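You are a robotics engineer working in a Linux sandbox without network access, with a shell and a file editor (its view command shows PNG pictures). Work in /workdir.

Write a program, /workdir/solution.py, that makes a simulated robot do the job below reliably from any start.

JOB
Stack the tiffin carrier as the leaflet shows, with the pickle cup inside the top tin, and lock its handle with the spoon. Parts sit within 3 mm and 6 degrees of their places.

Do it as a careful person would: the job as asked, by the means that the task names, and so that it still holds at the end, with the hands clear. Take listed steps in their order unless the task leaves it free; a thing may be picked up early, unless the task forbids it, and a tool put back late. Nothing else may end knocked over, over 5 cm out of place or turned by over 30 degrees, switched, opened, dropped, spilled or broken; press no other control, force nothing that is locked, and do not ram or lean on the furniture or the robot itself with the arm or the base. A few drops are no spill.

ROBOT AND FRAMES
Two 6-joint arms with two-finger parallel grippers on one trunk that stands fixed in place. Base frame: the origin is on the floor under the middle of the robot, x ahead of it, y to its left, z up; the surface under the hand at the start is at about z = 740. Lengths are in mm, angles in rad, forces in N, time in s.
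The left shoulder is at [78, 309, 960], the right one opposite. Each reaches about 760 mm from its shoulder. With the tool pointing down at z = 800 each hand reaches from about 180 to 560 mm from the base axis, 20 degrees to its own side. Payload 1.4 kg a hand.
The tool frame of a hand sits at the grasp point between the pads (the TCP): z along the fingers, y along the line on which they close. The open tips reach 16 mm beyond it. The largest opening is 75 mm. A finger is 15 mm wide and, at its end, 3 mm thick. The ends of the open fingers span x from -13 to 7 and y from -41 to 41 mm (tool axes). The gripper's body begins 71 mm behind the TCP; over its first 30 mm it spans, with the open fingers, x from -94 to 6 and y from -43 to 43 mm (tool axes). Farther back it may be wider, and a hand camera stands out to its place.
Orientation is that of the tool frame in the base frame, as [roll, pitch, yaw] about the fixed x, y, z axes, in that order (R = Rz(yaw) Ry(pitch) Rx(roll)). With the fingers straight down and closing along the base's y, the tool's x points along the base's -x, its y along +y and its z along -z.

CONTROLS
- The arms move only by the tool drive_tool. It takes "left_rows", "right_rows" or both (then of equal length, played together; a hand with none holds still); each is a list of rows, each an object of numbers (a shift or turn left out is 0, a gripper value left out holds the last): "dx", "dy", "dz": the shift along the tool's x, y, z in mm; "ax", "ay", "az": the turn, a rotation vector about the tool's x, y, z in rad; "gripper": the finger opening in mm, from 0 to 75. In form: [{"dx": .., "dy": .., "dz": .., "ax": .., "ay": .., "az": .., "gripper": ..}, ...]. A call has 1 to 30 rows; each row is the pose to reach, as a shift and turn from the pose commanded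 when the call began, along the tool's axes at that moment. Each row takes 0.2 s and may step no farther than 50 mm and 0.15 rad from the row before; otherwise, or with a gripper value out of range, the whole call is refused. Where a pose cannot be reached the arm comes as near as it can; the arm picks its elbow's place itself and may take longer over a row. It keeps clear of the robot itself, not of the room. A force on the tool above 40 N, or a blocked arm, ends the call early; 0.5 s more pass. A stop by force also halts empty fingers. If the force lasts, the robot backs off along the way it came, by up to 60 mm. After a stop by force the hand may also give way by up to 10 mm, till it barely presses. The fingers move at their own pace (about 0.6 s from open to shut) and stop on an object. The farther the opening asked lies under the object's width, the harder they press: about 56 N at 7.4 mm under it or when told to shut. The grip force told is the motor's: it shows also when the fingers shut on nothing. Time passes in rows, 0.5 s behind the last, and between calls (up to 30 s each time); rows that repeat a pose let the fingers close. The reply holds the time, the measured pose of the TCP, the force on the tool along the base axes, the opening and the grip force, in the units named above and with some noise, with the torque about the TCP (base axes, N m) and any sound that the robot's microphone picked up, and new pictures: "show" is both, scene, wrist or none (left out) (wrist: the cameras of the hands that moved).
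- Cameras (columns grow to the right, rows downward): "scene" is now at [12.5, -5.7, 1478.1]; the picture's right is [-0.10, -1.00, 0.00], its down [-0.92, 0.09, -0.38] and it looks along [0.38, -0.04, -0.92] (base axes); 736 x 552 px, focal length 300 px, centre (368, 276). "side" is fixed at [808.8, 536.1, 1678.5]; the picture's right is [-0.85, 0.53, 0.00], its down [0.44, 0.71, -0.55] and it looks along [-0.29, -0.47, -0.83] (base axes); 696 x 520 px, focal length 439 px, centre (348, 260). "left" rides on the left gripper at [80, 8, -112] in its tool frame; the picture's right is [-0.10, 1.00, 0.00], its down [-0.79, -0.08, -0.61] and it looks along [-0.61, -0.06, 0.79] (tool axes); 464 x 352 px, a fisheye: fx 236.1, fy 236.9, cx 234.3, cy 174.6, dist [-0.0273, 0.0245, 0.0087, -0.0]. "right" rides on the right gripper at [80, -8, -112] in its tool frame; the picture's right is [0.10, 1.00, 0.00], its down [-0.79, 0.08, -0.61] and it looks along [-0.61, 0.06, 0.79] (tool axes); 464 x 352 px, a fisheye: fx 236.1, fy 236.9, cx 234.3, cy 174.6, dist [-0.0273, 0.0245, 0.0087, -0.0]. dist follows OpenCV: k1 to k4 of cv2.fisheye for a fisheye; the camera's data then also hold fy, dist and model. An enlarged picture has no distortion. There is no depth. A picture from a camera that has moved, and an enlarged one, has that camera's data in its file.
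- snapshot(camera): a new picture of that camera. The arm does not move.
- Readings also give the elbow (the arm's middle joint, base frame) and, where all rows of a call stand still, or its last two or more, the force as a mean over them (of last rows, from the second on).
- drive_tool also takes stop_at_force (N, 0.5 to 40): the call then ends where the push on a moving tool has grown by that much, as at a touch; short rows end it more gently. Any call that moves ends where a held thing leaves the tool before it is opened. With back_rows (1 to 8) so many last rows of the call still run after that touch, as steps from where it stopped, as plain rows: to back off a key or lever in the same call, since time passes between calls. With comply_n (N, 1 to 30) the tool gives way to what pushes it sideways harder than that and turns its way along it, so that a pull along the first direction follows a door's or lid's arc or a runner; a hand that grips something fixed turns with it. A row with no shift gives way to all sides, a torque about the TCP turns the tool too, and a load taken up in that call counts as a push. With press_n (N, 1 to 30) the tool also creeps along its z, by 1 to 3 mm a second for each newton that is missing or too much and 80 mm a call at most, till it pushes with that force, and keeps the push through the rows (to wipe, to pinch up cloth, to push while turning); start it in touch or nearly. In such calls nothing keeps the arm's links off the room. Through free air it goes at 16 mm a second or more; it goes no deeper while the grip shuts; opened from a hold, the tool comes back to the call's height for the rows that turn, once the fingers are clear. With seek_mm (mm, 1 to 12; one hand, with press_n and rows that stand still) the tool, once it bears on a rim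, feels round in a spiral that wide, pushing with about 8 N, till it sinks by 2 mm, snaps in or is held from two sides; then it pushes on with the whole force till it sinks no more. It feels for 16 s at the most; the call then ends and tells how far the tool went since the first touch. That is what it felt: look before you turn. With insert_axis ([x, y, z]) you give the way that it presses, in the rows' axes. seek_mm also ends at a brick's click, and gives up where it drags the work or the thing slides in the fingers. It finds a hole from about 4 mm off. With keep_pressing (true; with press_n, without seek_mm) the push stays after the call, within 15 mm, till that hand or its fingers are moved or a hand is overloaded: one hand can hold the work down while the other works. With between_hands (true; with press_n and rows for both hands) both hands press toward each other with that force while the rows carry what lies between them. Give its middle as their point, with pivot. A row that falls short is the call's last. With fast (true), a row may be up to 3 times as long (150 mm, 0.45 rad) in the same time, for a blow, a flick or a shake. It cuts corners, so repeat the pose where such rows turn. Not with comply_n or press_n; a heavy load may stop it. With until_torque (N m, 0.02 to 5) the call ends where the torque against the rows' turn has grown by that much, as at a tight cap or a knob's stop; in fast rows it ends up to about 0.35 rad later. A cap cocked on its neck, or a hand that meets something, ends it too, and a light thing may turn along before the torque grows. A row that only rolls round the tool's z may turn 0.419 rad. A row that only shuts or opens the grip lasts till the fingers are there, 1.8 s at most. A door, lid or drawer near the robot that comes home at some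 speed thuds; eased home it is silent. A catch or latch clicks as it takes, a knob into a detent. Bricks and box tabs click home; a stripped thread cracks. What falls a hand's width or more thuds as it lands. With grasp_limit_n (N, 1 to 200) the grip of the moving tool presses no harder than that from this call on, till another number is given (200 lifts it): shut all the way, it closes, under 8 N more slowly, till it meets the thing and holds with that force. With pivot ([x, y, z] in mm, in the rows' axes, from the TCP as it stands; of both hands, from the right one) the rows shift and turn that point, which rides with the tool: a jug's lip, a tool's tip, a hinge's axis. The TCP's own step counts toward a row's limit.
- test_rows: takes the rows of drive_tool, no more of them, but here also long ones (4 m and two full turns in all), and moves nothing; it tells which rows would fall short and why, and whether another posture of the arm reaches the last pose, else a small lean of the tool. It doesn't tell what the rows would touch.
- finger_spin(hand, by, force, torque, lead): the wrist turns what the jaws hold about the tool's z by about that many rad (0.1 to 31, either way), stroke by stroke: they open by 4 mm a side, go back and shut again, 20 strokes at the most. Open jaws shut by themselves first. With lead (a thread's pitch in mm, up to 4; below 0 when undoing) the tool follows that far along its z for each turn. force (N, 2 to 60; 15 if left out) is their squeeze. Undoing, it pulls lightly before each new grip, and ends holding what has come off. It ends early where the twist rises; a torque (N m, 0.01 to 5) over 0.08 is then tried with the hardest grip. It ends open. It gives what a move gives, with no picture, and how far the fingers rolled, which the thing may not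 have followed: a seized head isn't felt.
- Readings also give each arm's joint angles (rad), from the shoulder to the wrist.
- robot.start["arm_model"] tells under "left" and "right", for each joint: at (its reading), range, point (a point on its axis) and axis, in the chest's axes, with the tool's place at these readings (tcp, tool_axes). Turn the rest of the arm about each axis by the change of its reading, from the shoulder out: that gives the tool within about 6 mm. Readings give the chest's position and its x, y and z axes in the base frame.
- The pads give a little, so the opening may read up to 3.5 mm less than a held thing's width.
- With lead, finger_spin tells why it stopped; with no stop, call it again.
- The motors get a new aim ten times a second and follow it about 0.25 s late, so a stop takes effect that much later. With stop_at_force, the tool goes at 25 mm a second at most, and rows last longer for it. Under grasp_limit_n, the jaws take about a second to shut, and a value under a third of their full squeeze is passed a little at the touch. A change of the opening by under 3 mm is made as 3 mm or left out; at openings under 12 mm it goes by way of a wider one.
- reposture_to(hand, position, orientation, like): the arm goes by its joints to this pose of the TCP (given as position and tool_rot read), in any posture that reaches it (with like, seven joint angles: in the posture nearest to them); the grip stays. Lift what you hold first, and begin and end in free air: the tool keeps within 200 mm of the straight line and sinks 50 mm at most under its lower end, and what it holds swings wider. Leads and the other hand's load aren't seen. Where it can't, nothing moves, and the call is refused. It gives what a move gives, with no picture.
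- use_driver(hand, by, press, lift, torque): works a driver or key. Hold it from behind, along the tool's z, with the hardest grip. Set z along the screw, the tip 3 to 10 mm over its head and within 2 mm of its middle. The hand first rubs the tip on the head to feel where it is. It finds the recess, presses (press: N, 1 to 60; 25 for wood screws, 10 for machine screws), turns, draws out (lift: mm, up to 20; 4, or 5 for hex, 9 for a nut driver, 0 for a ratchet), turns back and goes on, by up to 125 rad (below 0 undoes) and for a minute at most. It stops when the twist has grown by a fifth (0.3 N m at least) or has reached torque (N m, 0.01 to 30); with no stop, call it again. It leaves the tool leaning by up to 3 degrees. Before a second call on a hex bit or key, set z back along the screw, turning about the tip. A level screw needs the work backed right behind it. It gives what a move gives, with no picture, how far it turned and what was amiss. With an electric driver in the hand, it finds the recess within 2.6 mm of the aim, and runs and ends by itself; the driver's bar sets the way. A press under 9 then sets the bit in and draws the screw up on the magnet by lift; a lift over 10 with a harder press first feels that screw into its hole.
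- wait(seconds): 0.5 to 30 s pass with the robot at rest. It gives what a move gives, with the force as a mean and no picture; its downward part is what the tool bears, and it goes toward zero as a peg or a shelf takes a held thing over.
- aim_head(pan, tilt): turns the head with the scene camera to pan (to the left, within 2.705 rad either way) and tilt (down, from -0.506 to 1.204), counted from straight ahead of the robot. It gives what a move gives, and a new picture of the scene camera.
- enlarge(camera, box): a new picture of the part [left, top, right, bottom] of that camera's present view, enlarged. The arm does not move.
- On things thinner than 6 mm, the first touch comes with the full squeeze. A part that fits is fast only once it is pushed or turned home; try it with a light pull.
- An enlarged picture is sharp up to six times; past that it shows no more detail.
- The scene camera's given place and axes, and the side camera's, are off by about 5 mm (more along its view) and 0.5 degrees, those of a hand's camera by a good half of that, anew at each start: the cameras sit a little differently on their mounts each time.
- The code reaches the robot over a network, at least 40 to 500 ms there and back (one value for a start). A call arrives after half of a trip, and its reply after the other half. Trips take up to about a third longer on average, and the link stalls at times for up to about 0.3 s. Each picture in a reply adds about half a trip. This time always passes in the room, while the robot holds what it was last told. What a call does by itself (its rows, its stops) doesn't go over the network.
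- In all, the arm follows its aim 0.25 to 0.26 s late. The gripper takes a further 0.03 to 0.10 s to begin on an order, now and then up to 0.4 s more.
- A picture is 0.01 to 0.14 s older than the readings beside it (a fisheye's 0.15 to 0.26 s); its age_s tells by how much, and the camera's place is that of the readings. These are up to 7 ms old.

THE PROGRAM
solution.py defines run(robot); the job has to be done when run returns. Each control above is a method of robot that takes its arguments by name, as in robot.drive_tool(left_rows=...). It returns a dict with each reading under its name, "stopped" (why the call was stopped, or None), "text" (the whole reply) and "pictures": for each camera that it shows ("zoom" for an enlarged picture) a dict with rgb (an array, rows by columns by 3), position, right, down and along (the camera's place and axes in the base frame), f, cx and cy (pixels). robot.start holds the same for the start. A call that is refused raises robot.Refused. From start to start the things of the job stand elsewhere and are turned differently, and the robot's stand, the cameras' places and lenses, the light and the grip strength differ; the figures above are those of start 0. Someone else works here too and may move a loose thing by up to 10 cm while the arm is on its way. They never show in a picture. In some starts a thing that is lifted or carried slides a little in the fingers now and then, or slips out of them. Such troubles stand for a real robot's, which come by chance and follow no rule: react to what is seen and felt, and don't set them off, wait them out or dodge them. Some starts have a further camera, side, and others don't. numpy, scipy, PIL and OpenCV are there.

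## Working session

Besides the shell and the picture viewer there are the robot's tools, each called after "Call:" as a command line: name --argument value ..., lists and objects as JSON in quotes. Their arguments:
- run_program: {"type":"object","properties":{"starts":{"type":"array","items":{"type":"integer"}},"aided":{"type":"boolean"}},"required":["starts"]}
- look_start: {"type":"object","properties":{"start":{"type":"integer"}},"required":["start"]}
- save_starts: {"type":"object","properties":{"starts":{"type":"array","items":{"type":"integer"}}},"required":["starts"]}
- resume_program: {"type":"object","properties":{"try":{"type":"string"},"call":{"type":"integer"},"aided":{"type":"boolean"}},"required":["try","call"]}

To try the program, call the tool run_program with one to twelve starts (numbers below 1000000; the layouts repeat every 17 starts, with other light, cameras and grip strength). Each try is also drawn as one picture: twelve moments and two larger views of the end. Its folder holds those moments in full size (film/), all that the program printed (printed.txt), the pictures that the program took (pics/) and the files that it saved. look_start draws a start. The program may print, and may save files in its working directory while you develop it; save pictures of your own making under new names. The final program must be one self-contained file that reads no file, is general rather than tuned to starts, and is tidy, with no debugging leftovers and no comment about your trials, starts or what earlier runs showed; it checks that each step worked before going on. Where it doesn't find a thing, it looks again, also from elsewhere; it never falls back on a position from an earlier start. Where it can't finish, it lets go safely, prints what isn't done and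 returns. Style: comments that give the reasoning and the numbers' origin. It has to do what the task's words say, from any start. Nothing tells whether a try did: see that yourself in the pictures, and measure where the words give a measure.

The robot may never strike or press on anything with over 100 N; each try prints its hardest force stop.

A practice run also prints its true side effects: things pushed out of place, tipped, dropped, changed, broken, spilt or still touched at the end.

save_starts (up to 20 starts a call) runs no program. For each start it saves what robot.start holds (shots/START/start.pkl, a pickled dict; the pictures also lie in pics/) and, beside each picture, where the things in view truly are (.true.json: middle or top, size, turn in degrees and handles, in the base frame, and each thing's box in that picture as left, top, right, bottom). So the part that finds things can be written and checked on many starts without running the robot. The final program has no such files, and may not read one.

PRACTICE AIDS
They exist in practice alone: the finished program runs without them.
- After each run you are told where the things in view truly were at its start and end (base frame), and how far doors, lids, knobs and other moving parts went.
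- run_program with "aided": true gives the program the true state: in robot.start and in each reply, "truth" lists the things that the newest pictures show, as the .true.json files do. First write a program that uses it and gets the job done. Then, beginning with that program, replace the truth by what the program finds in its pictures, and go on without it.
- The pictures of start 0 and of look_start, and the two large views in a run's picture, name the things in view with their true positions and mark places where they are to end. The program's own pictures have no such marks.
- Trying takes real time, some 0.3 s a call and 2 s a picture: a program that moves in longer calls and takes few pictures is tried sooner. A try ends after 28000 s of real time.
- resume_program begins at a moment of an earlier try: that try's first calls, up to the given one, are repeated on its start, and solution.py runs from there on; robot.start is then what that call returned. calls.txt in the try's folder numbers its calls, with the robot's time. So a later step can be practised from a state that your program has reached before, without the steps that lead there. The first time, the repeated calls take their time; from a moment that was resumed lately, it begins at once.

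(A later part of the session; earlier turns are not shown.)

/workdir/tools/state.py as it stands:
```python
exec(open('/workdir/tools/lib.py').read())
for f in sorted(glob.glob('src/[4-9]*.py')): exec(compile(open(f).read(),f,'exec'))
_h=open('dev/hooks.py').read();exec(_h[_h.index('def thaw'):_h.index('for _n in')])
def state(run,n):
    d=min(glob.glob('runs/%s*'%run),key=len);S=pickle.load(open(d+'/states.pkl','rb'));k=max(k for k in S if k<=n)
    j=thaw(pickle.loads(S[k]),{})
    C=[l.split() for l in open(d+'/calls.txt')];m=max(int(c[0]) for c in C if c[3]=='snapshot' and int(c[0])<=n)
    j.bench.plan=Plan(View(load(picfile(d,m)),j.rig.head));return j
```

```bash
cd /workdir; sed -n 1,340p src/60_job.py
```

```text
# --------------------------------------------------------------------- job

# Ways to a goal are lists of stops: a shift from it, in its axes laid level, and the mm allowed.
ON_TO_TABLE = [(48 * Z, np.inf), (14 * Z, 2.5)]

# Held by its shank, the spoon goes in till the fingers near the handle, 49 mm short of home.
# Its tip comes over the handle's end 102 mm before that, and to the first post 91 mm before.
THREADED = pose((49, 0, 1.2), ON_REST[:3, :3])  # from its seat, in the middle of the window
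THREADING = [(149 * X + 6 * Z, np.inf), (110 * X + 2 * Z, 1.0), (95 * X, 0.7), (84 * X, 1.3),
             (65 * X, 1.8), (33 * X, 2.5), (0 * X, 2.5)]
# In the frame's axes, where the left hand looks on meanwhile: so that it hides nothing from the
# head, and sees the shank against the table, from 50 degrees further round.
WITNESS = pose((-62, 43, 318), tool_axes(-20 * DEG, 36 * DEG, 40 * DEG))
# With its bowl level the spoon stands on an edge of its shank, and would roll 15 degrees to a
# flat. So it is left just short of level, leaning on the windows' sides.
LEANING = rot(2.7 * DEG * X)
CUP_SQUEEZE = 20  # N; the thin cup would give under the full grip


def way_down(kind, z):
    """The way to a seat at height z in the frame."""
    clear = POST_TOP - z  # how high the part must be held to pass over the posts
    if kind == "lid":
        # It passes the posts by under 2 mm, so it comes in between them from the far side,
        # where its round edge finds the gap. Its plug is 18 mm deep, and tight for the last 8.
        return [(62 * Y + 48 * Z, np.inf), (26 * Y + 26 * Z, 2.0), (23 * Z, 1.0), (12 * Z, 2.5)]
    if kind == "tin":  # its foot passes the posts' tips, then its lugs, 29 mm up, take them
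        stops = [(clear + 28, np.inf), (clear + 6, 0.9), (clear - 18, 1.5),
                 *[(h, 2.0) for h in np.arange(clear - 55, 25, -50)], (9, 1.5)]
    elif kind == "cup":  # no seat centres it, so it is steered till it stands
        stops = [(clear + 12, np.inf), (50, 2.0), (22, 1.5), (5, 1.2), (-1.5, 0.7)]
    else:
        stops = [(clear + 28, np.inf), (clear + 5, 0.8), (clear - 8, 1.8), (6, 1.8)]
    return [(height * Z, slack) for height, slack in stops]


def in_base_axes(stops, goal):
    return [(rot(Z * yaw_of(goal)) @ shift, slack) for shift, slack in stops]


class Move:
    """One way to bring a part to a goal, and what it costs; its stops are in the base axes."""

    def __init__(self, cost=np.inf, part=None, hand=None, grasp=None, goal=None):
        self.cost, self.part, self.hand, self.grasp, self.goal = cost, part, hand, grasp, goal
        self.stops, self.stacking = ON_TO_TABLE, False

    @property
    def lift(self):
        """How far the part is first raised; one that sits badly goes back to its first stop."""
        if self.stacking and self.part.distance(self.goal) < 40:
            return Z * (self.stops[0][0][2] + self.goal[2, 3] - self.part.place[2, 3])
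        return Z * (48 if self.part.kind == "frame" else 30)  # the heavy frame sags

    def has_route(self, solids):
        tool = self.grasp.tool
        return route(self.hand, shifted(self.part.place @ tool, self.lift),
                     shifted(self.goal @ tool, self.stops[0][0]),
                     laden_balls(self.grasp.width, self.part.kind, inv(tool)), solids) is not None


def cheapest(moves):
    return min(moves, key=lambda move: move.cost, default=Move())


class Job:
    def __init__(self, robot):
        self.rig = Rig(robot)
        self.arms = self.rig.arms
        self.bench = Bench(self.rig)
        self.site = None
        self.repeats = 0  # of the last touch on this part: pressing a lid, levelling the spoon
        self.tried = []  # the grasps used on this layer; a retry rather takes another

    # Planning

    def arrivals(self, kind, goal, solids, stops):
        """For each hand and family of grasps: (cost, grasp) for setting a part down at goal."""
        entry = np.array([shift for shift, _ in stops])
        watched = shifted(goal, entry[1])
        # The share of its edges that the gripper may well hide from the head camera.
        bearable = {"lid": 0.55, "cup": 1.0}.get(kind, 0.4)

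        def further_cost(hand, grasp):
            tool = watched @ grasp.tool
            bodies = [apply(tool, body) for body in gripper_bodies(grasp.width)]
            drawn = Drawn(kind, watched, self.bench.plan.view, bodies + link_bodies(hand, tool))
            hidden = (1 - len(drawn.pixels) / drawn.total) / bearable
            return grasp.cost + hidden**4 if hidden < 1.25 else np.inf

        return {(hand, family): found for hand in self.arms for family, found
                in best_by_family(hand, kind, goal, solids, entry, further_cost).items()}

    def direct_moves(self, part, goal, arrivals, solids):
        """The moves to goal in a single grasp, best first."""
        moves = []
        for hand in self.arms:
            for family, (cost, grasp) in best_by_family(hand, part.kind, part.place, solids).items():
                if (hand, family) in arrivals:
                    more, twin = arrivals[hand, family]
                    more += 1.5 * self.tried.count((part.kind, hand, family))
                    moves.append(Move(cost + more, part, hand, grasp,
                                      goal @ twin.tool @ inv(grasp.tool)))
        return sorted(moves, key=lambda move: move.cost)

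    def move_aside(self, part, site, onward):
        """The best move to a free spot; onward(place) is the cost of going on from there."""
        bench = self.bench
        solids = bench.solids(part)
        hands = [hand for hand in self.arms if best_by_family(hand, part.kind, part.place, solids)]

        def awkwardness(spot):  # an arm is most at ease about 330 mm ahead of its foot
            return min((norm(spot - ARM_FOOT[hand] * [1, 0.8, 0] - [330, 0, TABLE])
                        for hand in hands), default=0)

        spots, best = [], Move()
        for spot in sorted(bench.free_spots(part, site), key=awkwardness):
            if len(spots) >= 8 or best.cost < 4 + 2 * len(spots):
                break
            if all(norm(spot - other) > 60 for other in spots):
                spots.append(spot)
                for yaw in [0] if part.kind in ROUND else np.arange(-180, 0, 30) * DEG:
                    goal = level(spot, yaw) @ (OFF_REST if part.kind == "spoon" else np.eye(4))
                    arrivals = self.arrivals(part.kind, goal, solids, ON_TO_TABLE)
                    move = cheapest(self.direct_moves(part, goal, arrivals, solids))
                    if move.cost < best.cost:
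                        move.cost += onward(goal)
                    if move.cost < best.cost and move.has_route(solids):
                        best = move
        return best

    def move_toward(self, part, goal, stops):
        """The move to goal, or to a spot where the part can be taken anew if that is easier."""
        solids, stacking = self.bench.solids(part), stops is not ON_TO_TABLE
        stops = in_base_axes(stops, goal)
        arrivals = self.arrivals(part.kind, goal, solids, stops)
        direct = Move()
        for move in self.direct_moves(part, goal, arrivals, solids)[:12]:
            move.stops, move.stacking = stops, stacking
            if move.has_route(solids):
                direct = move
                break
        if direct.cost < 10:
            return direct
        detour = self.move_aside(part, goal, lambda place: 3 + cheapest(self.direct_moves(
            Part(part.kind, place), goal, arrivals, solids)).cost)
        return cheapest([direct, detour])

    def blockers(self, site):
        """Loose parts so near the site that the frame, or later the hand, would lack room."""
        room = {"tin": 150, "lid": 140, "cup": 125, "handle": 165, "spoon": 0}
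        return [part for part in self.bench.loose if part.distance(site) < room[part.kind]]

    def choose_site(self):
        """Where to stack: in reach of both hands, with the posts square to the head's sight.

        The camera judges depth worst, and that way the posts' tapered tips forgive the most.
        """
        bench = self.bench
        spoons = bench.parts_of("spoon")
        fixed = bench.fixtures + [solid for spoon in spoons
                                  for solid in part_solids("spoon", spoon.place)]

        def cost(site):
            x, y, _ = foot = site[:3, 3]
            low = min(solid.distance(foot + Z * 15) for solid in fixed)
            high = min(solid.distance(foot + Z * 200) for solid in bench.fixtures)
            reach = np.hypot(x - 60, abs(y) + 300)  # of the farther arm
            return ((max(reach - 410, 0) / 22) ** 2 + (max(350 - x, 0) / 20) ** 2
                    + (max(110 - low, 0) / 27) ** 4 + (max(200 - high, 0) / 15) ** 2
                    + 2.5 * len(self.blockers(site)))

        def spoon_cost(site, spoon):
            """Of fetching it from between the robot's plate and the stack, with room to spare."""
            site = shifted(site, -12 * X)
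            solids = [plate_moved(10)] + [solid for kind, z in [("frame", 0), *LAYERS]
                                          for solid in part_solids(kind, shifted(site, Z * z))]
            goal = site @ SPOON_SEAT @ THREADED
            arrivals = self.arrivals("spoon", goal, solids, in_base_axes(THREADING, goal))
            return min(cheapest(self.direct_moves(spoon, goal, arrivals, solids)).cost, 40)

        best, least = None, np.inf
        for site in sorted((bench.facing_head(np.array([x, y, TABLE]))
                            for x in range(320, 500, 10) for y in range(-140, 141, 10)), key=cost):
            if cost(site) < least - 2:  # no way with the spoon costs less than that
                total = cost(site) + sum(spoon_cost(site, spoon) for spoon in spoons)
                if total < least:
                    best, least = site, total
        return best

    # Looking

    def edge_on(self, arm, part):
        """Whether a strong lean has brought the hand's camera down to the plane of the rim."""
        sight = self.rig.camera(arm.hand)[:3, 3] - apply(part.place, Z[None] * HEIGHT["tin"])[0]
        return part.kind == "tin" and unit(sight) @ part.place[:3, 2] < np.sin(8 * DEG)

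    def sight_part(self, arm, part, span):
        """Learns from the hand's camera where the tool truly is against a standing part."""
        if self.edge_on(arm, part):
            return
        hiding = arm.bodies(fingers_only=True)
        if arm.load:
            hiding.append(Part(arm.load.kind, arm.tool @ arm.load.in_hand).body)
        view = self.rig.enlarged(arm.hand, part.body, span / 2 + 4)
        # From between its posts, the frame shows its turn less well than at the first look.
        spread, turn = ((spreads(10, 6, 0.5, 0.5), 0) if part.kind == "frame" and span < 20
                        else (FREE, 8 * DEG))
        fit = locate(self.bench.model(part), part.place, view, span, spread, turn,
                     self.bench.hiders(part), hiding)
        if not (fit.good and arm.seen_at(part.place @ inv(fit.place) @ arm.tool)):
            raise Setback(f"the {part.kind} isn't where it was")

    def sight_load(self, arm):
        """Learns from the hand's camera how the load sits in the fingers."""
        load = arm.load
        if arm.opening < load.grasp.width / 2:
            raise Setback(f"the {load.kind} has slipped out")
        part = Part(load.kind, arm.tool @ load.in_hand)
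        # The cup's rim shows well only against the table, so it is taken to sit as it was gripped.
        if part.kind != "cup" and not self.edge_on(arm, part):
            view = self.rig.enlarged(arm.hand, part.body, 10)
            fit = locate(part.kind, part.place, view, 14, turn=14 * DEG,
                         bodies=arm.bodies(fingers_only=True))
            if fit.good and (fit.share > 0.7 or apart(fit.place, part.place) < 8):
                load.in_hand = inv(arm.tool) @ fit.place

    def watch(self, arm, arrived, stacking):
        """Learns where the load truly is, and the frame if stacking.

        On arrival the tool may be some centimetres off; after that it strays but little.
        """
        load, bench = arm.load, self.bench
        span, spread = (32, spreads(20, 6, 4, 5)) if arrived else (10, spreads(10, 2.5, 1.5, 3))
        # The head camera judges the height and tilt of small parts poorly. Past the cup and the
        # handle, the hand's own camera sees the stack; the spoon has the other hand as a witness.
        by_hand = stacking and load.kind in ("cup", "handle")
        witnessed = stacking and load.kind == "spoon"
        if arrived or by_hand:
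            self.sight_load(arm)
        if by_hand:
            self.sight_part(arm, bench.stack[-1], span)
            if load.kind == "cup":
                return
            spread = spreads(10, 0.8, 0.4, 5)
        part = Part(load.kind, arm.tool @ load.in_hand)
        points = np.vstack([part.body, bench.frame.body]) if stacking else part.body
        view = self.rig.enlarged("scene", points, span)
        riders = [apply(inv(part.place), body) for body in arm.bodies()]
        # With a post behind the hand, a search for the frame's turn would go astray.
        fit = locate(bench.model(part), part.place, view, span, spread,
                     0 if part.kind == "frame" else 9 * DEG, riders + bench.hiders(part))
        if witnessed and fit.share > 0.5:
            fit = self.witness(fit.place, view, riders, arrived)
        if not (fit.good and arm.seen_at(fit.place @ inv(load.in_hand))):
            if arrived:
                raise Setback(f"the {load.kind} isn't seen in the hand")
            self.watch(arm, True, stacking)  # it may have slid in the fingers
        elif stacking:
            hands = [body for each in self.arms.values() for body in each.bodies()]
            fit = locate("frame", bench.frame.place, view, 8, spreads(4, 0.01, 0.001, 0.6), 0,
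                         bench.hiders(bench.frame), hands + [Part(load.kind, fit.place).body])
            if fit.share > 0.6 and fit.seen > 0.15:
                bench.frame.place = fit.place
            elif arrived and fit.share < 0.4:
                raise Setback("the frame isn't where it was")

    def post_witness(self):
        """Brings the left hand's camera to the stack, and learns its pose from the handle."""
        arm, bench = self.arms["left"], self.bench
        arm.travel(bench.frame.place @ WITNESS, bench.solids(), 75)
        self.sight_part(arm, bench.stack[-1], 40)
        arm.glide(bench.frame.place @ WITNESS)
        self.sight_part(arm, bench.stack[-1], 12)

    def witness(self, place, head_view, riders, unsure):
        """The spoon's pose by the head's view and the left hand's together."""
        spoon = Part("spoon", place)
        bodies = [apply(place, body) for body in riders + self.bench.hiders(spoon)]
        view = self.rig.enlarged("left", spoon.body, 25 if unsure else 12)
        fingers = self.arms["left"].bodies(fingers_only=True)
        sights = [("spoon", head_view, bodies), ("spoon shank", view, bodies + fingers)]
        return triangulate(place, sights, 16 if unsure else 6,
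                           spreads(20, 10, 5, 5, roll=6 if unsure else 0.05))

    # Handling

    def park(self, arm):
        """Takes the arm out of the head camera's sight, but not beyond the table's edge."""
        side = np.sign(ARM_FOOT[arm.hand][1])
        edge = abs(self.bench.table[3 if side > 0 else 2])
        swing = side * np.arcsin(np.clip((edge - 335) / 304, 0.2, 0.9))
        tool = pose(ARM_FOOT[arm.hand] + rot(Z * swing) @ (200, 0, 30), tool_axes(swing, 0))
        if apart(arm.tool, tool) > 25:
            arm.travel(tool, self.bench.solids())

    def close_on(self, move, squeeze=200):
        """Comes down on the part by the hand's camera, and grips it."""
        arm, part, grasp = self.arms[move.hand], move.part, move.grasp
        self.tried.append((part.kind, move.hand, grasp.family))
        first, over, around = part.place @ grasp.tool @ grasp.way_in
        arm.travel(first, self.bench.solids(), grasp.opening)
        self.bench.forget(part)  # whatever happens now, it will have to be looked for anew
        landmark = part.kind == "cup" and self.bench.tin_round(part) or part
        self.sight_part(arm, landmark, 36)
        if arm.meets_body(shifted(around, -3 * X)):
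            # The robot keeps off its plate by the readings, so plan round where they put it.
            gap = clearance(arm.hand, around[None], gripper_balls(grasp.opening), [plate_moved(0)])
            self.bench.fixtures.append(plate_moved(min(gap[0], 20)))
            raise Setback("the robot's plate is in the way")
        for stop, slack in ((over, 2.0), (around, 1.2)):
            for _ in range(5):
                arm.glide(stop, slack=slack, loose=0 * Z)
                self.sight_part(arm, landmark, 10)
                if apart(arm.tool, stop) < 1.3 * slack:
                    break
            if apart(arm.tool, stop) > 3 * slack:
                raise Setback(f"the fingers don't get round the {part.kind}")
        arm.grip(0, grasp_limit_n=squeeze)
        if not grasp.width / 2 < arm.opening < grasp.width + 4:
            arm.grip(grasp.opening)
            raise Setback(f"the fingers missed the {part.kind}")
        arm.load = Load(part.kind, grasp, part.place, arm.reading_for(around))
        # What the tool was off its mark stays, save along the line on which the fingers close.
        arm.load.in_hand = shifted(arm.load.in_hand, (inv(arm.tool) @ around)[:3, 3] * [1, 0, 1])
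        return arm

    def guide(self, arm, goal, stops, stacking):
        """Brings the load through its stops, looking and correcting at each.

        Returns the goal, which goes with the frame if that is nudged on the way.
        """
        load, frame = arm.load, self.bench.frame
        stood = frame.place
        # What counts is the end that goes in first, across the way that it goes.
        spoon = load.kind == "spoon"
        lead, way = pose(-100 * X * spoon), goal[:3, 0] if spoon else Z
        for index, (shift, slack) in enumerate(stops):
```

```bash
cd /workdir; sed -n 341,660p src/60_job.py
```

```text
            stop = inv(stood) @ shifted(goal, shift)
            for _ in range(6):
                arm.glide(frame.place @ stop @ inv(load.in_hand), 7, slack * (1 - 0.35 * spoon), way)
                self.watch(arm, False, stacking)
                miss = apart(arm.tool @ load.in_hand @ lead, frame.place @ stop @ lead, way)
                # Once it is lined up, a wide miss means that it is caught, and mustn't be forced.
                caught = index > 0 and miss > 5.5 or frame.distance(stood) > 9
                if miss < 1.3 * slack or caught:
                    break
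            if miss > 3 * slack or caught:
                raise Setback(f"the {load.kind} doesn't line up with its place")
        return frame.place @ inv(stood) @ goal

    def carry(self, move):
        """Takes the part to its goal and lets it go there."""
        kind, stacking = move.part.kind, move.stacking
        arm = self.close_on(move, CUP_SQUEEZE if kind == "cup" else 200)
        arm.glide(shifted(arm.tool, move.lift))
        self.sight_load(arm)
        outside = shifted(move.goal, move.stops[0][0]) @ inv(arm.load.in_hand)
        arm.travel(outside, self.bench.solids(move.part))
        if kind == "spoon" and stacking:
            self.thread(arm, move, outside)
            return
        self.watch(arm, True, stacking)
        goal = self.guide(arm, move.goal, move.stops[1:], stacking)
        if move.stops[-1][0][2] > 0:  # the soft arm aims a little too low, so that it surely stands
            arm.glide(shifted(goal, -2.5 * Z) @ inv(arm.load.in_hand), stride=4)
        if stacking and kind == "lid":
            self.press_lid(arm)
        self.let_go(arm, outside)
        if not stacking:
            move.part.place = move.goal
            if kind != "frame":
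                self.bench.loose.append(move.part)

    def thread(self, arm, move, outside):
        """Puts the spoon through the first window, and tips it till it all but hangs there."""
        self.post_witness()
        self.watch(arm, True, False)
        # By the head alone, the tip may be some millimetres nearer to the handle than it seems.
        before = move.stops[1][0] + 6 * move.goal[:3, 0]
        arm.glide(shifted(move.goal, before) @ inv(arm.load.in_hand))
        arm.load.way_out = outside
        self.watch(arm, True, True)
        self.guide(arm, move.goal, move.stops[1:], True)
        window = self.bench.frame.place @ pose((POST_X, 0, SILL + WINDOW / 2))
        arm.load.origin = None
        arm.glide(window @ pose(0 * Z, rot(12 * DEG * Y)) @ inv(window) @ arm.tool, 7)
        self.let_go(arm)

    def centre_cup(self, cup):
        """Shifts the cup to the middle of its tin, just off the floor."""
        goal, solids = matched("cup", self.bench.seat(), cup.place), self.bench.solids()

        def further_cost(hand, grasp):
            return grasp.cost + strain(hand, (goal @ grasp.tool @ grasp.way_in)[None],
                                       gripper_balls(grasp.opening), solids)[0]

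        move = cheapest(
            Move(cost + 1.5 * self.tried.count(("cup", hand, family)), cup, hand, grasp, goal)
            for hand in self.arms for family, (cost, grasp)
            in best_by_family(hand, "cup", cup.place, solids, None, further_cost).items())
        if move.part is None:
            raise Setback("the fingers have no room round the cup")
        arm = self.close_on(move, CUP_SQUEEZE)
        arm.glide(shifted(arm.tool, 6 * Z))
        self.guide(arm, goal, way_down("cup", 0)[-2:], True)
        self.let_go(arm, shifted(arm.tool, 80 * Z))

    def press_lid(self, arm):
        """A lid takes up to 25 N; the joints' friction may add to that, so a retry is harder."""
        self.repeats += 1
        arm.load.origin = None  # pulling it out now would lift the tin with it
        arm.press_down(27 if self.repeats == 1 else 35)

    def let_go(self, arm, away=None):
        grasp, arm.load = arm.load.grasp, None
        arm.grip(grasp.opening)
        arm.glide(shifted(arm.tool @ grasp.way_in[1], 8 * Z), 15)
        if away is not None and away[2, 3] > arm.tool[2, 3]:
            arm.glide(away, 20)

    # The steps

    def prepare(self):
        for arm in self.arms.values():
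            sure = arm.measure_mount()
            self.park(arm)
            if not sure:
                arm.measure_mount()
        self.bench.first_survey()
        self.search("spoon")  # it bears on the site
        self.site = self.choose_site()

    def set_out_frame(self):
        """One move toward having the frame stand on the site; tells if it already does."""
        site, frame = self.site, self.bench.frame
        shift, turn = offset(site, frame.place)
        if norm(shift) < 20 and norm(turn) < 12 * DEG:
            return True
        moves = [self.move_aside(part, site, lambda place: 0) for part in self.blockers(site)]
        move = cheapest(moves or [self.move_toward(frame, site, ON_TO_TABLE)])
        if move.part is None:
            raise Setback("no way to move the frame into reach")
        self.carry(move)
        return False

    def search(self, kind):
        """The loose parts of a kind. The hands look for any that the head can't see."""
        bench = self.bench
        bench.find_loose()
        for hand, y in (("right", -40), ("left", 190), ("right", -300), ("left", 450)):
            if not bench.parts_of(kind):
                arm = self.arms[hand]
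                arm.travel(pose((255, y, 985), tool_axes(0, -10 * DEG)), bench.solids(), 75)
                # The readings leave the camera some degrees off; a known part tells by how much.
                known = [part for part in bench.loose + (bench.stack[-1:] or [bench.frame])
                         if part.kind != "cup"]
                for part in sorted(known, key=lambda part: part.distance(arm.tool))[:3]:
                    with contextlib.suppress(Setback):
                        self.sight_part(arm, part, 36)
                        break
                bench.find_under(hand, kind)
                self.park(arm)
        return bench.parts_of(kind)

    def add_layer(self, tried):
        """One move toward having the next layer seated; tells if it already is."""
        bench = self.bench
        kind, z = LAYERS[len(bench.layers)]
        top = bench.next_layer() if tried else None
        if top and bench.accept(top):
            self.repeats, self.tried = 0, []
            return True
        if top and kind == "cup":
            self.centre_cup(top)
            return False
        if tried and not top and bench.cup_has_slid():
            return False
        parts = [top] if top else self.search(kind)
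        if not top and not bench.layers and not self.set_out_frame():
            return False
        seat, stops = bench.seat(), way_down(kind, z)
        move = cheapest(self.move_toward(part, seat, stops) for part in parts)
        if move.part is None:
            raise Setback(f"no {kind} is in view and in reach")
        if top and kind == "lid" and top.place[2, 3] < seat[2, 3] + 11 and tilt_of(top.place) < 5 * DEG:
            arm = self.close_on(move)  # it is in the tin, but not home
            self.press_lid(arm)
            self.let_go(arm, shifted(arm.tool, seat[:3, :3] @ stops[0][0]))
        else:
            self.carry(move)
        return False

    def lock(self, tried):
        """One move toward having the spoon through both posts; tells if it already is."""
        bench = self.bench
        spoon, seat = tried and bench.spoon_in_posts(), bench.spoon_seat()
        if not spoon:
            move = cheapest(self.move_toward(spoon, seat @ THREADED, THREADING)
                            for spoon in self.search("spoon"))
            if move.part is None:
                raise Setback("the spoon isn't in view and in reach")
            self.carry(move)
            return False
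        lie = inv(seat) @ spoon.place
        move = cheapest(Move(cost, spoon, "right", grasp, seat) for cost, grasp in best_by_family(
            "right", "bowl", spoon.place, bench.solids(), None, own_cost).values())
        # The windows leave it 1.3 mm of play to each side, which counts toward the 3 mm allowed.
        if abs(lie[0, 3]) < 1.6 and abs(lie[1, 3]) < 2.2 and norm(lie[1:3, 0]) < 2.5 * DEG:
            if abs(roll_of(lie)) < 4.4 * DEG:
                return True
            self.repeats += 1
            if self.repeats > 7 or move.part is None:
                print("The handle is locked, but the spoon's bowl isn't level.")
                return True
        if move.part:
            self.slide_home(move)
        elif lie[0, 3] > 25:
            self.roll_spoon(spoon)
        else:
            raise Setback("the spoon's bowl isn't in reach")
        return False

    def roll_spoon(self, spoon):
        """Takes the hanging spoon by its neck, and rolls it toward where its bowl can be pinched."""
        wrong = roll_of(spoon.place) - roll_of(THREADED)
        turn = np.clip(-wrong, -35 * DEG, 35 * DEG)
        grasp = Grasp("spoon", "neck", 42 * X, 9, np.pi, 20 * DEG, 0, wrong + turn / 2, (4.5, 22))
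        move = Move(0, spoon, "right", grasp, spoon.place @ pose(0 * X, rot(turn * X)))
        arm = self.close_on(move)
        arm.load.origin = None
        arm.glide(move.goal @ inv(arm.load.in_hand))
        self.let_go(arm)

    def slide_home(self, move):
        """Steers the spoon into the second post, pinching its bowl so lightly that it pivots."""
        arm, seat = self.close_on(move, 8), self.bench.spoon_seat
        arm.load.origin = None
        post = POST_X - SPOON_SEAT[0, 3]

        def lying():
            return inv(seat()) @ arm.tool @ arm.load.in_hand

        # Laid level, it no longer tips the handle, and shows to the left hand under the arch.
        arm.glide(seat() @ pose(lying()[0, 3] * X, LEANING) @ inv(arm.load.in_hand), 7)
        self.post_witness()
        self.watch(arm, True, True)
        rolled = rot(roll_of(lying()) * X)  # kept as it is: between the fingers it shows poorly
        # It rides on the first sill like a lever. Once it lies level, that sill's height is
        # known; then its tip is aimed at the second window, which it meets 23 mm short of home.
        sill, home = 0.0, -1.3  # the opening fingers draw it back by that much
        for stops in ([(47, 2.2)], [(29, 0.8), (16, 1.6), (home, 1.6)]):
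            goal = (seat() @ pose((post, 0, sill), rot(Y * (1 - sill) / (2 * POST_X)))
                    @ pose(-post * X, rolled))
            self.guide(arm, goal, [(short * goal[:3, 0], slack) for short, slack in stops
                                   if short < lying()[0, 3] + 9], True)
            here = lying()
            sill = np.clip(here[2, 3] + here[2, 0] * (post - here[0, 3]), -1.5, 1.5)
        for _ in range(3):
            short = lying()[0, 3] - home
            if abs(short) < 0.7:
                break
            arm.glide(shifted(arm.tool, -short * seat()[:3, 0]), slack=0.5, loose=0 * Z)
            self.watch(arm, False, True)
        # The shank meets the windows' sides when the bowl is 2.1 mm off the middle.
        across = apply(lying(), BOWL * X[None])[0, 1]
        arm.glide(shifted(arm.tool, -(3.5 + across) * seat()[:3, 1]), 2)
        self.let_go(arm)

    def recover(self):
        """Sets down whatever is held where it came from, and frees the hands."""
        arms = sorted(self.arms.values(), key=lambda arm: bool(arm.load))
        for arm in arms:
            load = arm.load
            if load and (load.origin is None or arm.opening < load.grasp.width / 2):
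                arm.load = None
                arm.grip(load.grasp.opening)
            elif load and load.way_out is not None:
                arm.glide(load.way_out)
            safe = TABLE + POST_TOP + (55 if arm.load else 25)
            if arm.tool[2, 3] < safe or not arm.aim_is_sure:
                near = bool(self.bench.frame) and self.bench.frame.distance(arm.tool) < 130
                arm.rise_to(max(safe * near, arm.tool[2, 3] + (15 if near else 45)))
            if arm.load:
                self.park(arms[0])
                tool = load.origin @ inv(load.in_hand)
                frame = self.bench.frame if load.kind == "frame" else None
                arm.travel(shifted(tool, Z * 45), self.bench.solids(frame))
                arm.shift, arm.skew = offset(load.origin_reading, load.origin @ load.grasp.tool)
                arm.glide(shifted(tool, Z * (30 if frame else 12)), slack=1.0)
                arm.follow([arm.reading_for(shifted(tool, -Z * 2))], 5, stop_at_force=15)
                self.let_go(arm)
                arm.rise_to(arm.tool[2, 3] + 30)

    def achieve(self, step):
        """Repeats a step, with a new look before each move, till it finds itself done."""
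        setbacks, upset = 0, False
        for tries in range(20):
            try:
                if upset:
                    self.recover()
                    upset = False
                if tries:
                    for arm in self.arms.values():
                        self.park(arm)
                    self.bench.find_frame()
                if step(tries > 0):
                    return
            except (Setback, self.rig.robot.Refused) as setback:
                setbacks, upset = setbacks + 1, True
                if setbacks == 7:
                    raise
                print("Trying again:", setback)
        raise Setback("too many tries")

    def finish(self):
        while len(self.bench.layers) < len(LAYERS):
            self.achieve(self.add_layer)
        self.achieve(self.lock)

    def give_up(self):
        """Frees and parks the hands. What can't be put back is lowered till it stands."""
        troubles = (Setback, self.rig.robot.Refused)
        with contextlib.suppress(*troubles):
            self.recover()
        for arm in self.arms.values():
            with contextlib.suppress(*troubles):
                if arm.load:
                    down = shifted(arm.reading, Z * (TABLE - arm.tool[2, 3]))
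                    arm.follow([between(arm.reading, down, share)
                                for share in np.linspace(0.1, 1, 10)], 5, stop_at_force=12)
                    self.let_go(arm)
                self.park(arm)


def run(robot):
    job = None
    try:
        job = Job(robot)
        job.prepare()
        job.finish()
    except (Setback, robot.Refused) as setback:
        if job:
            job.give_up()
        left = [kind for kind, _ in LAYERS[len(job.bench.layers) if job else 0:]] + ["spoon"]
        print(f"Not done, as {setback}. Still to go on: {', '.join(left)}.")
```

```bash
cd /workdir; cat mk.sh; cat dev/hooks.py; cat exp/e30.py; cat tools/sub.py; cat tools/lg.sh
```

```text
#!/bin/bash
# mk.sh [extra dev files]: solution.py = src + dev hooks (+extras); mk.sh final: src only
cd /workdir
if [ "$1" = final ]; then cat src/*.py > solution.py; else cat src/*.py dev/hooks.py "$@" > solution.py; fi
python3 -c "import solution"


# DEV HOOKS
import pickle, time, traceback, sys, builtins, base64
np.set_printoptions(precision=1, suppress=True, linewidth=200)
LOG = []; STATES = {}; _logf = []
def log(*a):
    if not _logf: _logf.append(open('log.txt', 'w'))
    builtins.print(*a, file=_logf[0], flush=True)
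def print(*a, **k):
    log(Proxy.n, *a); builtins.print(Proxy.n, *[str(x)[:110] for x in a])
class Proxy:
    n = 0; t = 0.0; last = None; F = np.zeros(3); truth = {}
    def __init__(s, r): s.r = r; s.start = r.start; s.Refused = r.Refused
    def __getattr__(s, k):
        f = getattr(s.r, k)
        def g(**a):
            out = f(**a); Proxy.n += 1; Proxy.last = out
            if out.get('time'): Proxy.t = out['time']
            if k == 'reposture_to': log('   reposture', Proxy.n, np.array(a['position']), out[a['hand'] + '_position'], out['stopped'])
            if k == 'drive_tool':
                h = 'left' if 'left_rows' in a else 'right'
                Proxy.F = np.array(out[h + '_wrist_force'])
                odd = [l for l in out['text'].split('\n') if 'out of reach' in l or not l.startswith(('left', 'right', 'chest', 'head', 'time', 'stops so far'))]
                if out['stopped'] or odd: log('   !!', Proxy.n, out['stopped'], odd)
                if norm(Proxy.F) > 12: log('   force', Proxy.n, Proxy.F, out[h + '_position'])
            return out
        return g
NAMES = {'tiffin frame': 'frame', 'tiffin tin': 'tin', 'tin lid': 'lid', 'pickle cup': 'cup', 'carrying handle': 'handle', 'locking spoon': 'spoon'}
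def true_of(kind, place):
    kind = kind.split()[0]
    T = [t for t in (Proxy.last or {}).get('truth') or [] if NAMES.get(t['name']) == kind]
    if not T: return ''
    t = min(T, key=lambda t: norm(np.array(t['centre']) - place[:3, 3] - Z * HEIGHT[kind] / 2))
    return 'T %d %d %.0f y%d t%d' % (*t['centre'][:2], t['centre'][2] - t['size'][2] / 2 * (kind != 'spoon'), t['yaw'], t['tilt'])
def note(who, kind, guess, view, fit, a=(), k={}):
    LOG.append(dict(n=getattr(view, 'n', Proxy.n), who=who, kind=kind, guess=guess, cam=view.place, a=a, k=k, fit=fit.place, share=fit.share, truth=(Proxy.last or {}).get('truth')))
    d, r = offset(guess, fit.place)
    log(' %3d %-10s %-6s %.2f/%.2f %s t%.1f y%.0f d%s r%s F%s %s' % (Proxy.n, who, kind, fit.share, fit.seen, fit.place[:3, 3], tilt_of(fit.place) / DEG, yaw_of(fit.place) / DEG, d, r / DEG, np.rint(Proxy.F).astype(int), true_of(kind, fit.place)))
_locate = locate
def locate(kind, guess, view, span, spread=FREE, turn=8 * DEG, riders=(), bodies=()):
    fit = _locate(kind, guess, view, span, spread, turn, riders, bodies)
    note(sys._getframe(1).f_code.co_name, kind, guess, view, fit, (span, spread, turn), dict(riders=riders, bodies=bodies))
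    return fit
_triangulate = triangulate
def triangulate(place, sights, span, spread):
    fit = _triangulate(place, sights, span, spread)
    note('stereo', 'spoon', place, sights[1][1], fit, (span, spread), dict(bodies=sights[1][2]))
    if JOB:
        P = inv(JOB[0].bench.spoon_seat()) @ fit.place
        log('       tip', apply(P, -100 * X[None])[0], 'bowl', apply(P, BOWL * X[None])[0], 'rot', rotvec(P[:3, :3]) / DEG, 'shown %.0f' % shank_shown(fit.place[None], *sights[1][1:])[0])
    return fit
JOB = []
def after(cls, name, f):
    o = getattr(cls, name)
    def g(*a, **k):
        r = o(*a, **k); f(r, *a, **k); return r
    setattr(cls, name, g)
def before(cls, name, f):
    o = getattr(cls, name)
    def g(*a, **k):
        f(*a, **k); return o(*a, **k)
    setattr(cls, name, g)
SUMMARY = []
before(Job, "achieve", lambda s, *a: JOB.insert(0, s))
def _take(s, m, *a, **k):
    SUMMARY.append('%s@%d' % (m.part.kind[:3], Proxy.n))
    log('TAKE', Proxy.n, 't=%.0f' % Proxy.t, m.part.kind, m.hand, m.part.place[:3, 3], '->', m.goal[:3, 3], 'lean %.0f cost %.1f' % (m.grasp.family[1] / DEG, m.cost), np.array(m.grasp.family[0]))
before(Job, 'close_on', _take)
after(Rig, 'enlarged', lambda r, *a, **k: setattr(r, 'n', Proxy.n))
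after(Arm, 'grip', lambda r, s, o, **k: log('   grip', Proxy.n, o, '->', s.opening, 'shift', s.shift, 'skew', s.skew / DEG, 'sag', s.sag * 1000, 'F', Proxy.F))
after(Arm, 'seen_at', lambda r, s, t: LOG.append(dict(n=Proxy.n, who='seen', hand=s.hand, reading=s.reading, tool=t, load=s.load and s.load.kind)))
after(Job, 'sight_load', lambda r, s, arm: log('     in hand off', *[v * k for v, k in zip(offset(inv(arm.load.grasp.tool), arm.load.in_hand), (1, 1 / DEG))]))
before(Bench, 'accept', lambda s, p: log('SEATED?', Proxy.n, len(s.layers), p.kind, *[v * k for v, k in zip(offset(s.seat(), p.place), (1, 1 / DEG))]))
after(Bench, 'accept', lambda r, s, p: (SUMMARY.append('ok' if r else 'NO'), log('   ->', r)))
def freeze(o, memo):
    if isinstance(o, (Plan, Proxy)): return None
    if isinstance(o, dict): return {k: (('shape', v.shape) if k == 'rgb' else freeze(v, memo)) for k, v in o.items() if k not in ('pictures', 'truth')}
    if isinstance(o, list): return [freeze(v, memo) for v in o]
    if type(o).__name__ in globals() and hasattr(o, '__dict__'):
        if id(o) not in memo:
            memo[id(o)] = d = {'__c': type(o).__name__}; d.update(freeze(o.__dict__, memo))
        return memo[id(o)]
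    return o
def thaw(o, memo):
    if isinstance(o, list): return [thaw(v, memo) for v in o]
    if not isinstance(o, dict): return o
    if '__c' not in o: return {k: (np.zeros(v[1], np.uint8) if k == 'rgb' else thaw(v, memo)) for k, v in o.items()}
    if id(o) not in memo:
        c = globals()[o['__c']]; memo[id(o)] = x = c.__new__(c); x.__dict__.update({k: thaw(v, memo) for k, v in o.items() if k != '__c'})
    return memo[id(o)]
for _n in ('add_layer', 'lock'):
    if hasattr(Job, _n): before(Job, _n, lambda s, *a: STATES.__setitem__(Proxy.n, pickle.dumps(freeze(s, {}))))
def revive(robot, blob, n):
    job = thaw(pickle.loads(base64.b64decode(blob)), {}); job.rig.robot = robot; Proxy.n = n
    job.bench.plan = Plan(job.rig.overview()); return job
_run = run
def run(robot):
    try: _run(Proxy(robot))
    except Exception: builtins.print(traceback.format_exc()[-700:]); log(traceback.format_exc())
    pickle.dump(LOG, open('log.pkl', 'wb')); pickle.dump(STATES, open('states.pkl', 'wb'))
    builtins.print(' '.join(SUMMARY), 'cpu %.0f' % time.process_time())

# practice: drop a lid, the cup and the spoon once each, to exercise the recovery
_play = Arm.play
DROPS = []
def _dropping(s, aims, opening=None, **o):
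    if not DROPS:
        g = np.random.default_rng(int(abs(sum(s.rig.lenses['scene']['position'])) * 100))
        DROPS.append(dict(cup=int(g.integers(4, 13)), lid=int(g.integers(4, 16)), spoon=int(g.integers(4, 20))))
        log('DROPS', DROPS)
    L = s.load
    if L and opening is None and L.kind in DROPS[0] and L.origin is not None:
        n = DROPS[0][L.kind] - getattr(L, 'rows', 0)
        L.rows = getattr(L, 'rows', 0) + len(aims)
        if n <= len(aims):
            del DROPS[0][L.kind]
            _play(s, aims[:max(n, 1)]); at = (s.tool @ L.in_hand)[:3, 3]
            _play(s, [s.aim] * 4, L.grasp.opening); _play(s, [s.aim] * 4, 0)
            log('DROPPED', Proxy.n, L.kind, at)
            return 'practice drop of %s from %.0f' % (L.kind, at[2] - TABLE)
    return _play(s, aims, opening, **o)
Arm.play = _dropping
def sub(f,a,b):
    f='/workdir/'+f;s=open(f).read(); assert s.count(a)==1,(f,a,s.count(a)); open(f,'w').write(s.replace(a,b))
def cut(f,a,b,new):
    """replace from the start of a up to (not including) the start of b"""
    f='/workdir/'+f;s=open(f).read(); assert s.count(a)==1,(f,a,s.count(a)); i=s.index(a); j=s.index(b,i) if b else len(s); open(f,'w').write(s[:i]+new+s[j:])
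#!/bin/bash
# lg.sh RUN n0 n1 : compact log lines
python3 - "$@" <<'P'
import sys,re,glob
f=glob.glob('/workdir/runs/%s*'%sys.argv[1]);f=min(f,key=len)+'/log.txt';a,b=int(sys.argv[2]),int(sys.argv[3]);n=0
for l in open(f):
    m=re.match(r'\s*(?:TAKE|grip|SEATED\?|!!|force)?\s*(\d+) ',l)
    if m: n=int(m.group(1))
    if a<=n<=b: print(re.sub(r'\.(?=[ \]])','',re.sub(r' +',' ',l.rstrip())).replace('[ ','[').replace(' ]',']').replace('-0 ','0 ').replace('-0]','0]')[:190])
P
```

```bash
cd /workdir; cat tools/regress.py; cat tools/t_room.py; cat tools/t_sgap.py; ls runs | tail -30 | tr '\n' ' '
```

```text
# regress.py RUNGLOB kinds(comma) [who,..] : re-runs logged locate calls with the present code
import os;os.environ['OMP_NUM_THREADS']=os.environ['OPENBLAS_NUM_THREADS']='1'
exec(open('/workdir/tools/lib.py').read())
import multiprocessing,collections
cv2.setNumThreads(0)
kinds=sys.argv[2].split(',');who=sys.argv[3].split(',') if len(sys.argv)>3 else ['sight_part','sight_load','watch','examine']
J=[(d,e) for d in sorted(glob.glob('runs/'+sys.argv[1])) for e in pickle.load(open(d+'/log.pkl','rb')) if e['who'] in who and e['kind'] in kinds and (e['who']!='examine' or e['share']>.45)]
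def one(i):
    d,e=J[i];f=locate(e['kind'],e['guess'],logview(d,e),*e['a'],**e['k']);return f.share,f.place
R=multiprocessing.Pool().map(one,range(len(J)));S=collections.defaultdict(list);out=[]
for (d,e),(s,p) in zip(J,R):
    S[e['who'],e['kind']].append((e['share'],s));a,b=offset(e['fit'],p)
    if abs(s-e['share'])>.08 or norm(a)>2.5 or norm(b)>2.5*DEG: out.append((s-e['share'],'%s %d %s %s %.2f->%.2f d%s r%s'%(d[5:],e['n'],e['who'],e['kind'],e['share'],s,a,b/DEG)))
out.sort();print(len(out),'differ');[print(o) for _,o in (out if len(out)<22 else out[:12]+out[-8:])]
for k,v in S.items(): v=np.array(v);print(k,len(v),'mean %.3f %.3f'%tuple(v.mean(0)),'min %.2f %.2f'%tuple(v.min(0)))
__name__='x'
exec(open('/workdir/tools/t_plan.py').read())
for i in map(int,sys.argv[1:]):
    j=mkjob(i);b=j.bench;site=j.choose_site();sp=b.parts_of('spoon')[0];b.loose=[sp]
    b.layers=[Part(k,pose(Z*z)) for k,z in LAYERS];o=[]
    for dx,dy in((0,0),(-6,0)):
        b.frame.place=b.facing_head(site[:3,3]+[dx,dy,0]);r=[]
        for push in(0,10):
            S=b.solids(sp)+[Solid(ROBOT[0].place,X*push,ROBOT[0].half)]
            goal=b.spoon_seat()@THREADED;st=[(rot(Z*yaw_of(goal))@s,k) for s,k in THREADING]
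            M=j.direct_moves(sp,goal,j.arrivals('spoon',goal,S,st),S)
            if M:
                m=M[0];g=m.grasp;W=sp.place@g.tool@g.way_in;ss=[s for p in[b.frame]+b.stack for s in part_solids(p.kind,p.place)]
                r.append('%.0f(r%d l%d g%.0f)'%(m.cost,np.arctan2(-g.tool[2,1],-g.tool[1,1])/DEG,round(g.family[1]/DEG),clearance('right',W,gripper_balls(15),ss).min()))
            else: r.append('--')
        o.append('/'.join(r))
    print(i,site[:2,3],sp.place[:2,3],'%.0f'%(yaw_of(sp.place)/DEG),' | '.join(o))
exec(open('/workdir/tools/state.py').read())
run,n=sys.argv[1],int(sys.argv[2]);j=state(run,n);b=j.bench;d,L=logs(run)
e=[e for e in L if e['n']==n and e['who']=='sight_part'][0];s=[e for e in L if e['n']==n and e['who']=='seen'][0]
sh,sk=offset(s['reading'],s['tool']);print('shift',sh,'skew',sk/DEG)
P=e['guess'];st=[x for p in[b.frame]+b.stack for x in part_solids(p.kind,p.place)];B=gripper_balls(15)
for lean in(0,10,20,30,40):
    o=[]
    for roll in(-15,-22.5,-30,-37.5,-45,-52.5,-60):
        g=Grasp('spoon',0,X*18,4.5,np.pi,lean*DEG,0,-roll*DEG);T=P@g.tool@g.way_in
        R=np.array([pose(t[:3,3]-sh,rot(-sk)@t[:3,:3]) for t in T])
        pl=lambda T:least_gaps(apply(T,B[:,:3]),B[:,3],[plate_moved(0)]).min()
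        o.append('%d: p%3.0f r%3.0f s%3.0f j%.1f'%(roll,pl(T),pl(R),clearance('right',T,B+[0,0,0,0],st).min(),joint_room('right',T).min()))
    print(lean,' | '.join(o))
039_start43 039_start46 039_start47 039_start49 039_start8 040_start39 040_start44 040_start45 040_start48 040_start50 040_start51 040_start53 040_start57 040_start60 040_start63 040_start64 040_start66 041_start68 041_start69 041_start70 041_start71 041_start72 041_start73 041_start74 041_start75 041_start76 041_start77 041_start78 041_start79 042_start76 
```

```bash
cd /workdir; grep -n "TAKE.*spoon" runs/041_start76/log.txt | head -3; tools/lg.sh 041_start76 470 2000 | grep -v spoon_in_posts | awk '/TAKE.*spoon/{f=1} f' | head -30; cat runs/041_start76/printed.txt | tail -12 | cut -c1-200
```

```text
398:TAKE 580 t=884 spoon right [198.2 209.6 761. ] -> [347.2 -67.4 899.2] lean 30 cost 3.5 [-15.  -45.  -52.5]
TAKE 580 t=884 spoon right [198.2 209.6 761] -> [347.2 -67.4 899.2] lean 30 cost 3.5 [-15 -45 -52.5]
 grip 581 15 -> 15.6 shift [0.4 -0.2 -0.2] skew [-0.1 0 -0.1] sag [0.1 -0.4 0 2 1.5 0.3] F [1.1 0.2 0.5]
 583 sight_part spoon 0.90/0.63 [175.1 224.5 771.2] t16.2 y-91 d[-23.1 14.9 10.2] r[3.7 -0.8 -0.2] F[-3 -6 0] T 181 210 761 y-90 t15
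 586 sight_part spoon 0.83/0.83 [196 211.2 763.7] t15.1 y-89 d[-2.2 1.6 2.7] r[-1 -0.1 1.3] F[1 1 1] T 181 210 761 y-90 t15
 589 sight_part spoon 0.84/0.84 [199.2 209.4 760.9] t15.0 y-91 d[1 -0.2 -0.1] r[0.1 0 0] F[1 0 0] T 181 210 761 y-90 t15
 591 sight_part spoon 0.84/0.84 [196.6 210 761.2] t14.9 y-91 d[-1.6 0.5 0.2] r[0.1 0.1 -0.1] F[1 0 0] T 181 210 761 y-90 t15
 !! 593 None ["right hand out of reach, approached as far as the arm can: row 1 (row 1: the arm would meet the robot's body; short by 3.0 mm and 0.0 rad)"]
593 Trying again: the right arm was stopped: out of reach
 !! 594 None ["right hand out of reach, approached as far as the arm can: row 3 (row 3: the arm would meet the robot's body; short by 8.0 mm and 0.0 rad)"]
594 Trying again: the right arm was stopped: out of reach
 !! 595 None ["right hand out of reach, approached as far as the arm can: row 2 (row 2: the arm would meet the robot's body; short by 11.0 mm and 0.0 rad)"]
595 Trying again: the right arm was stopped: out of reach
 !! 596 None ["right hand out of reach, approached as far as the arm can: row 2 (row 2: the arm would meet the robot's body; short by 10.0 mm and 0.0 rad)"]
596 Trying again: the right arm was stopped: out of reach
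 !! 597 None ["right hand out of reach, approached as far as the arm can: row 2 (row 2: the arm would meet the robot's body; short by 7.0 mm and 0.0 rad)"]
597 Trying again: the right arm was stopped: out of reach
 !! 598 None ["right hand out of reach, approached as far as the arm can: row 2 (row 2: the arm would meet the robot's body; short by 6.0 mm and 0.0 rad)"]
598 Trying again: the right arm was stopped: out of reach
 !! 599 None ["right hand out of reach, approached as far as the arm can: row 2 (row 2: the arm would meet the robot's body; short by 6.0 mm and 0.0 rad)"]
 !! 600 None ["right hand out of reach, approached as far as the arm can: row 2 (row 2: the arm would meet the robot's body; short by 7.0 mm and 0.0 rad)"]
 !! 601 None ["right hand out of reach, approached as far as the arm can: row 2 (row 2: the arm would meet the robot's body; short by 31.0 mm and 0.0 rad)"]
601 Not done, as the right arm was stopped: out of reach Still to go on: spoon.
58 Trying again: the right arm was stopped: practice drop of lid from 30
375 Trying again: the left arm was stopped: practice drop of cup from 29
593 Trying again: the right arm was stopped: out of reach
594 Trying again: the right arm was stopped: out of reach
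595 Trying again: the right arm was stopped: out of reach
596 Trying again: the right arm was stopped: out of reach
597 Trying again: the right arm was stopped: out of reach
598 Trying again: the right arm was stopped: out of reach
601 Not done, as the right arm was stopped: out of reach. Still to go on: spoon.
lid@42 lid@70 fra@98 tin@131 ok lid@179 ok tin@221 ok lid@277 ok tin@317 ok cup@356 cup@389 NO cup@427 ok lid@467 ok han@513 ok spo@580 cpu 125
```

```bash
cd /workdir; tools/lg.sh 041_start78 480 2000 | grep -v spoon_in_posts | head -14; python3 tools/t_sgap.py 041_start78 490; (time python3 tools/t_room.py 8 10 6 4) 2>&1 | tail -8
```

```text
 grip 481 38 -> 38.0 shift [-7.7 6.3 0.9] skew [0.6 0.8 1.4] sag [-0.7 -2.7 -4.5 -1.6 -2.5 -0.9] F [-1 -1.4 1.5]
 485 examine frame 0.84/0.56 [361.5 -0.6 740.3] t0.1 y-91 d[0 0.1 0.1] r[0 0 -0.2] F[1 0 0] T 364 -3 740 y-91 t0
 486 examine handle 0.87/0.87 [360.5 -0.9 890.5] t2.2 y-91 d[-1.2 -0.4 2.1] r[0.1 2.1 0.1] F[1 0 0] T 364 -4 889 y-91 t0
SEATED? 486 7 handle [-1.2 -0.4 2.1] [0.1 2.1 0.1]
 -> True
TAKE 487 t=801 spoon right [191.3 -49.5 761] -> [360.1 -69.5 899] lean 30 cost 3.2 [-22.5 -30]
 grip 488 15 -> 15.0 shift [0 0 0] skew [0 0 0] sag [-0.3 -1.3 -2.2 -0.8 -1.3 -0.4] F [1.1 -0.8 0.4]
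 490 sight_part spoon 0.67/0.67 [190.6 -53.3 756] t21.7 y-76 d[-0.7 -3.9 -5] r[1.6 -6.5 -0.4] F[-1 -1 1] T 194 -52 761 y-75 t15
491 Trying again: the robot's plate is in the way
 494 examine frame 0.84/0.56 [361.4 -0.6 740.4] t0.1 y-91 d[0 0 0.1] r[0 0 0] F[0 2 -2] T 364 -3 740 y-91 t0
 497 examine spoon 0.79/0.55 [191.2 -50.8 761] t15.0 y-75 d[-0.8 1.2 0] r[0 0 -0.4] F[0 2 -2] T 194 -52 761 y-75 t15
497 Trying again: the spoon isn't in view and in reach
 498 examine frame 0.83/0.56 [361.4 -0.6 740.5] t0.1 y-91 d[0 0 0.1] r[0 0 0] F[0 2 -2] T 364 -3 740 y-91 t0
500 Trying again: the spoon isn't in view and in reach
shift [8.6 5.9 2.1] skew [-1.6  6.5  0.4]
0 -15: p-22 r-32 s 42 j0.8 | -22: p-17 r-24 s 40 j0.7 | -30: p -5 r-22 s 23 j0.6 | -37: p  7 r-11 s -2 j0.5 | -45: p 18 r  1 s-24 j0.3 | -52: p 26 r 11 s-42 j0.2 | -60: p 28 r 20 s-44 j-0.0
10 -15: p-15 r-31 s 42 j0.7 | -22: p -6 r-21 s 41 j0.8 | -30: p  5 r-11 s 14 j0.7 | -37: p 17 r -1 s-15 j0.6 | -45: p 27 r 11 s-37 j0.4 | -52: p 28 r 20 s-49 j0.3 | -60: p 29 r 23 s-47 j0.1
20 -15: p-11 r-25 s 42 j0.6 | -22: p  1 r-17 s 36 j0.7 | -30: p 12 r -5 s  9 j0.8 | -37: p 24 r  7 s-19 j0.7 | -45: p 27 r 19 s-28 j0.5 | -52: p 28 r 22 s-46 j0.4 | -60: p 29 r 23 s-43 j0.2
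30 -15: p -7 r-21 s 43 j0.5 | -22: p  5 r-13 s 41 j0.6 | -30: p 18 r -0 s 22 j0.7 | -37: p 26 r 12 s -5 j0.8 | -45: p 28 r 20 s-34 j0.6 | -52: p 28 r 22 s-41 j0.4 | -60: p 29 r 24 s-40 j0.3
40 -15: p -3 r-20 s 43 j0.4 | -22: p 10 r -9 s 42 j0.5 | -30: p 23 r  4 s 22 j0.6 | -37: p 26 r 17 s -4 j0.7 | -45: p 28 r 20 s-22 j0.7 | -52: p 29 r 22 s-27 j0.5 | -60: p 30 r 24 s-15 j0.3
8 [360.   0.] [181. 210.] -90 3(r-52 l30 g26)/5(r-52 l30 g26) | 3(r-52 l30 g20)/5(r-52 l30 g20)
10 [370.   0.] [194. -52.] -75 3(r-29 l30 g24)/4(r-29 l30 g24) | 3(r-29 l30 g20)/4(r-29 l30 g20)
6 [370. -30.] [196.   1.] -105 6(r-37 l10 g14)/7(r-37 l10 g14) | 6(r-29 l10 g35)/7(r-37 l10 g11)
4 [350.   0.] [198. -99.] -88 3(r-45 l30 g25)/3(r-45 l30 g25) | 3(r-45 l30 g25)/3(r-45 l30 g25)

real	0m36.414s
user	0m36.523s
sys	0m0.091s
```

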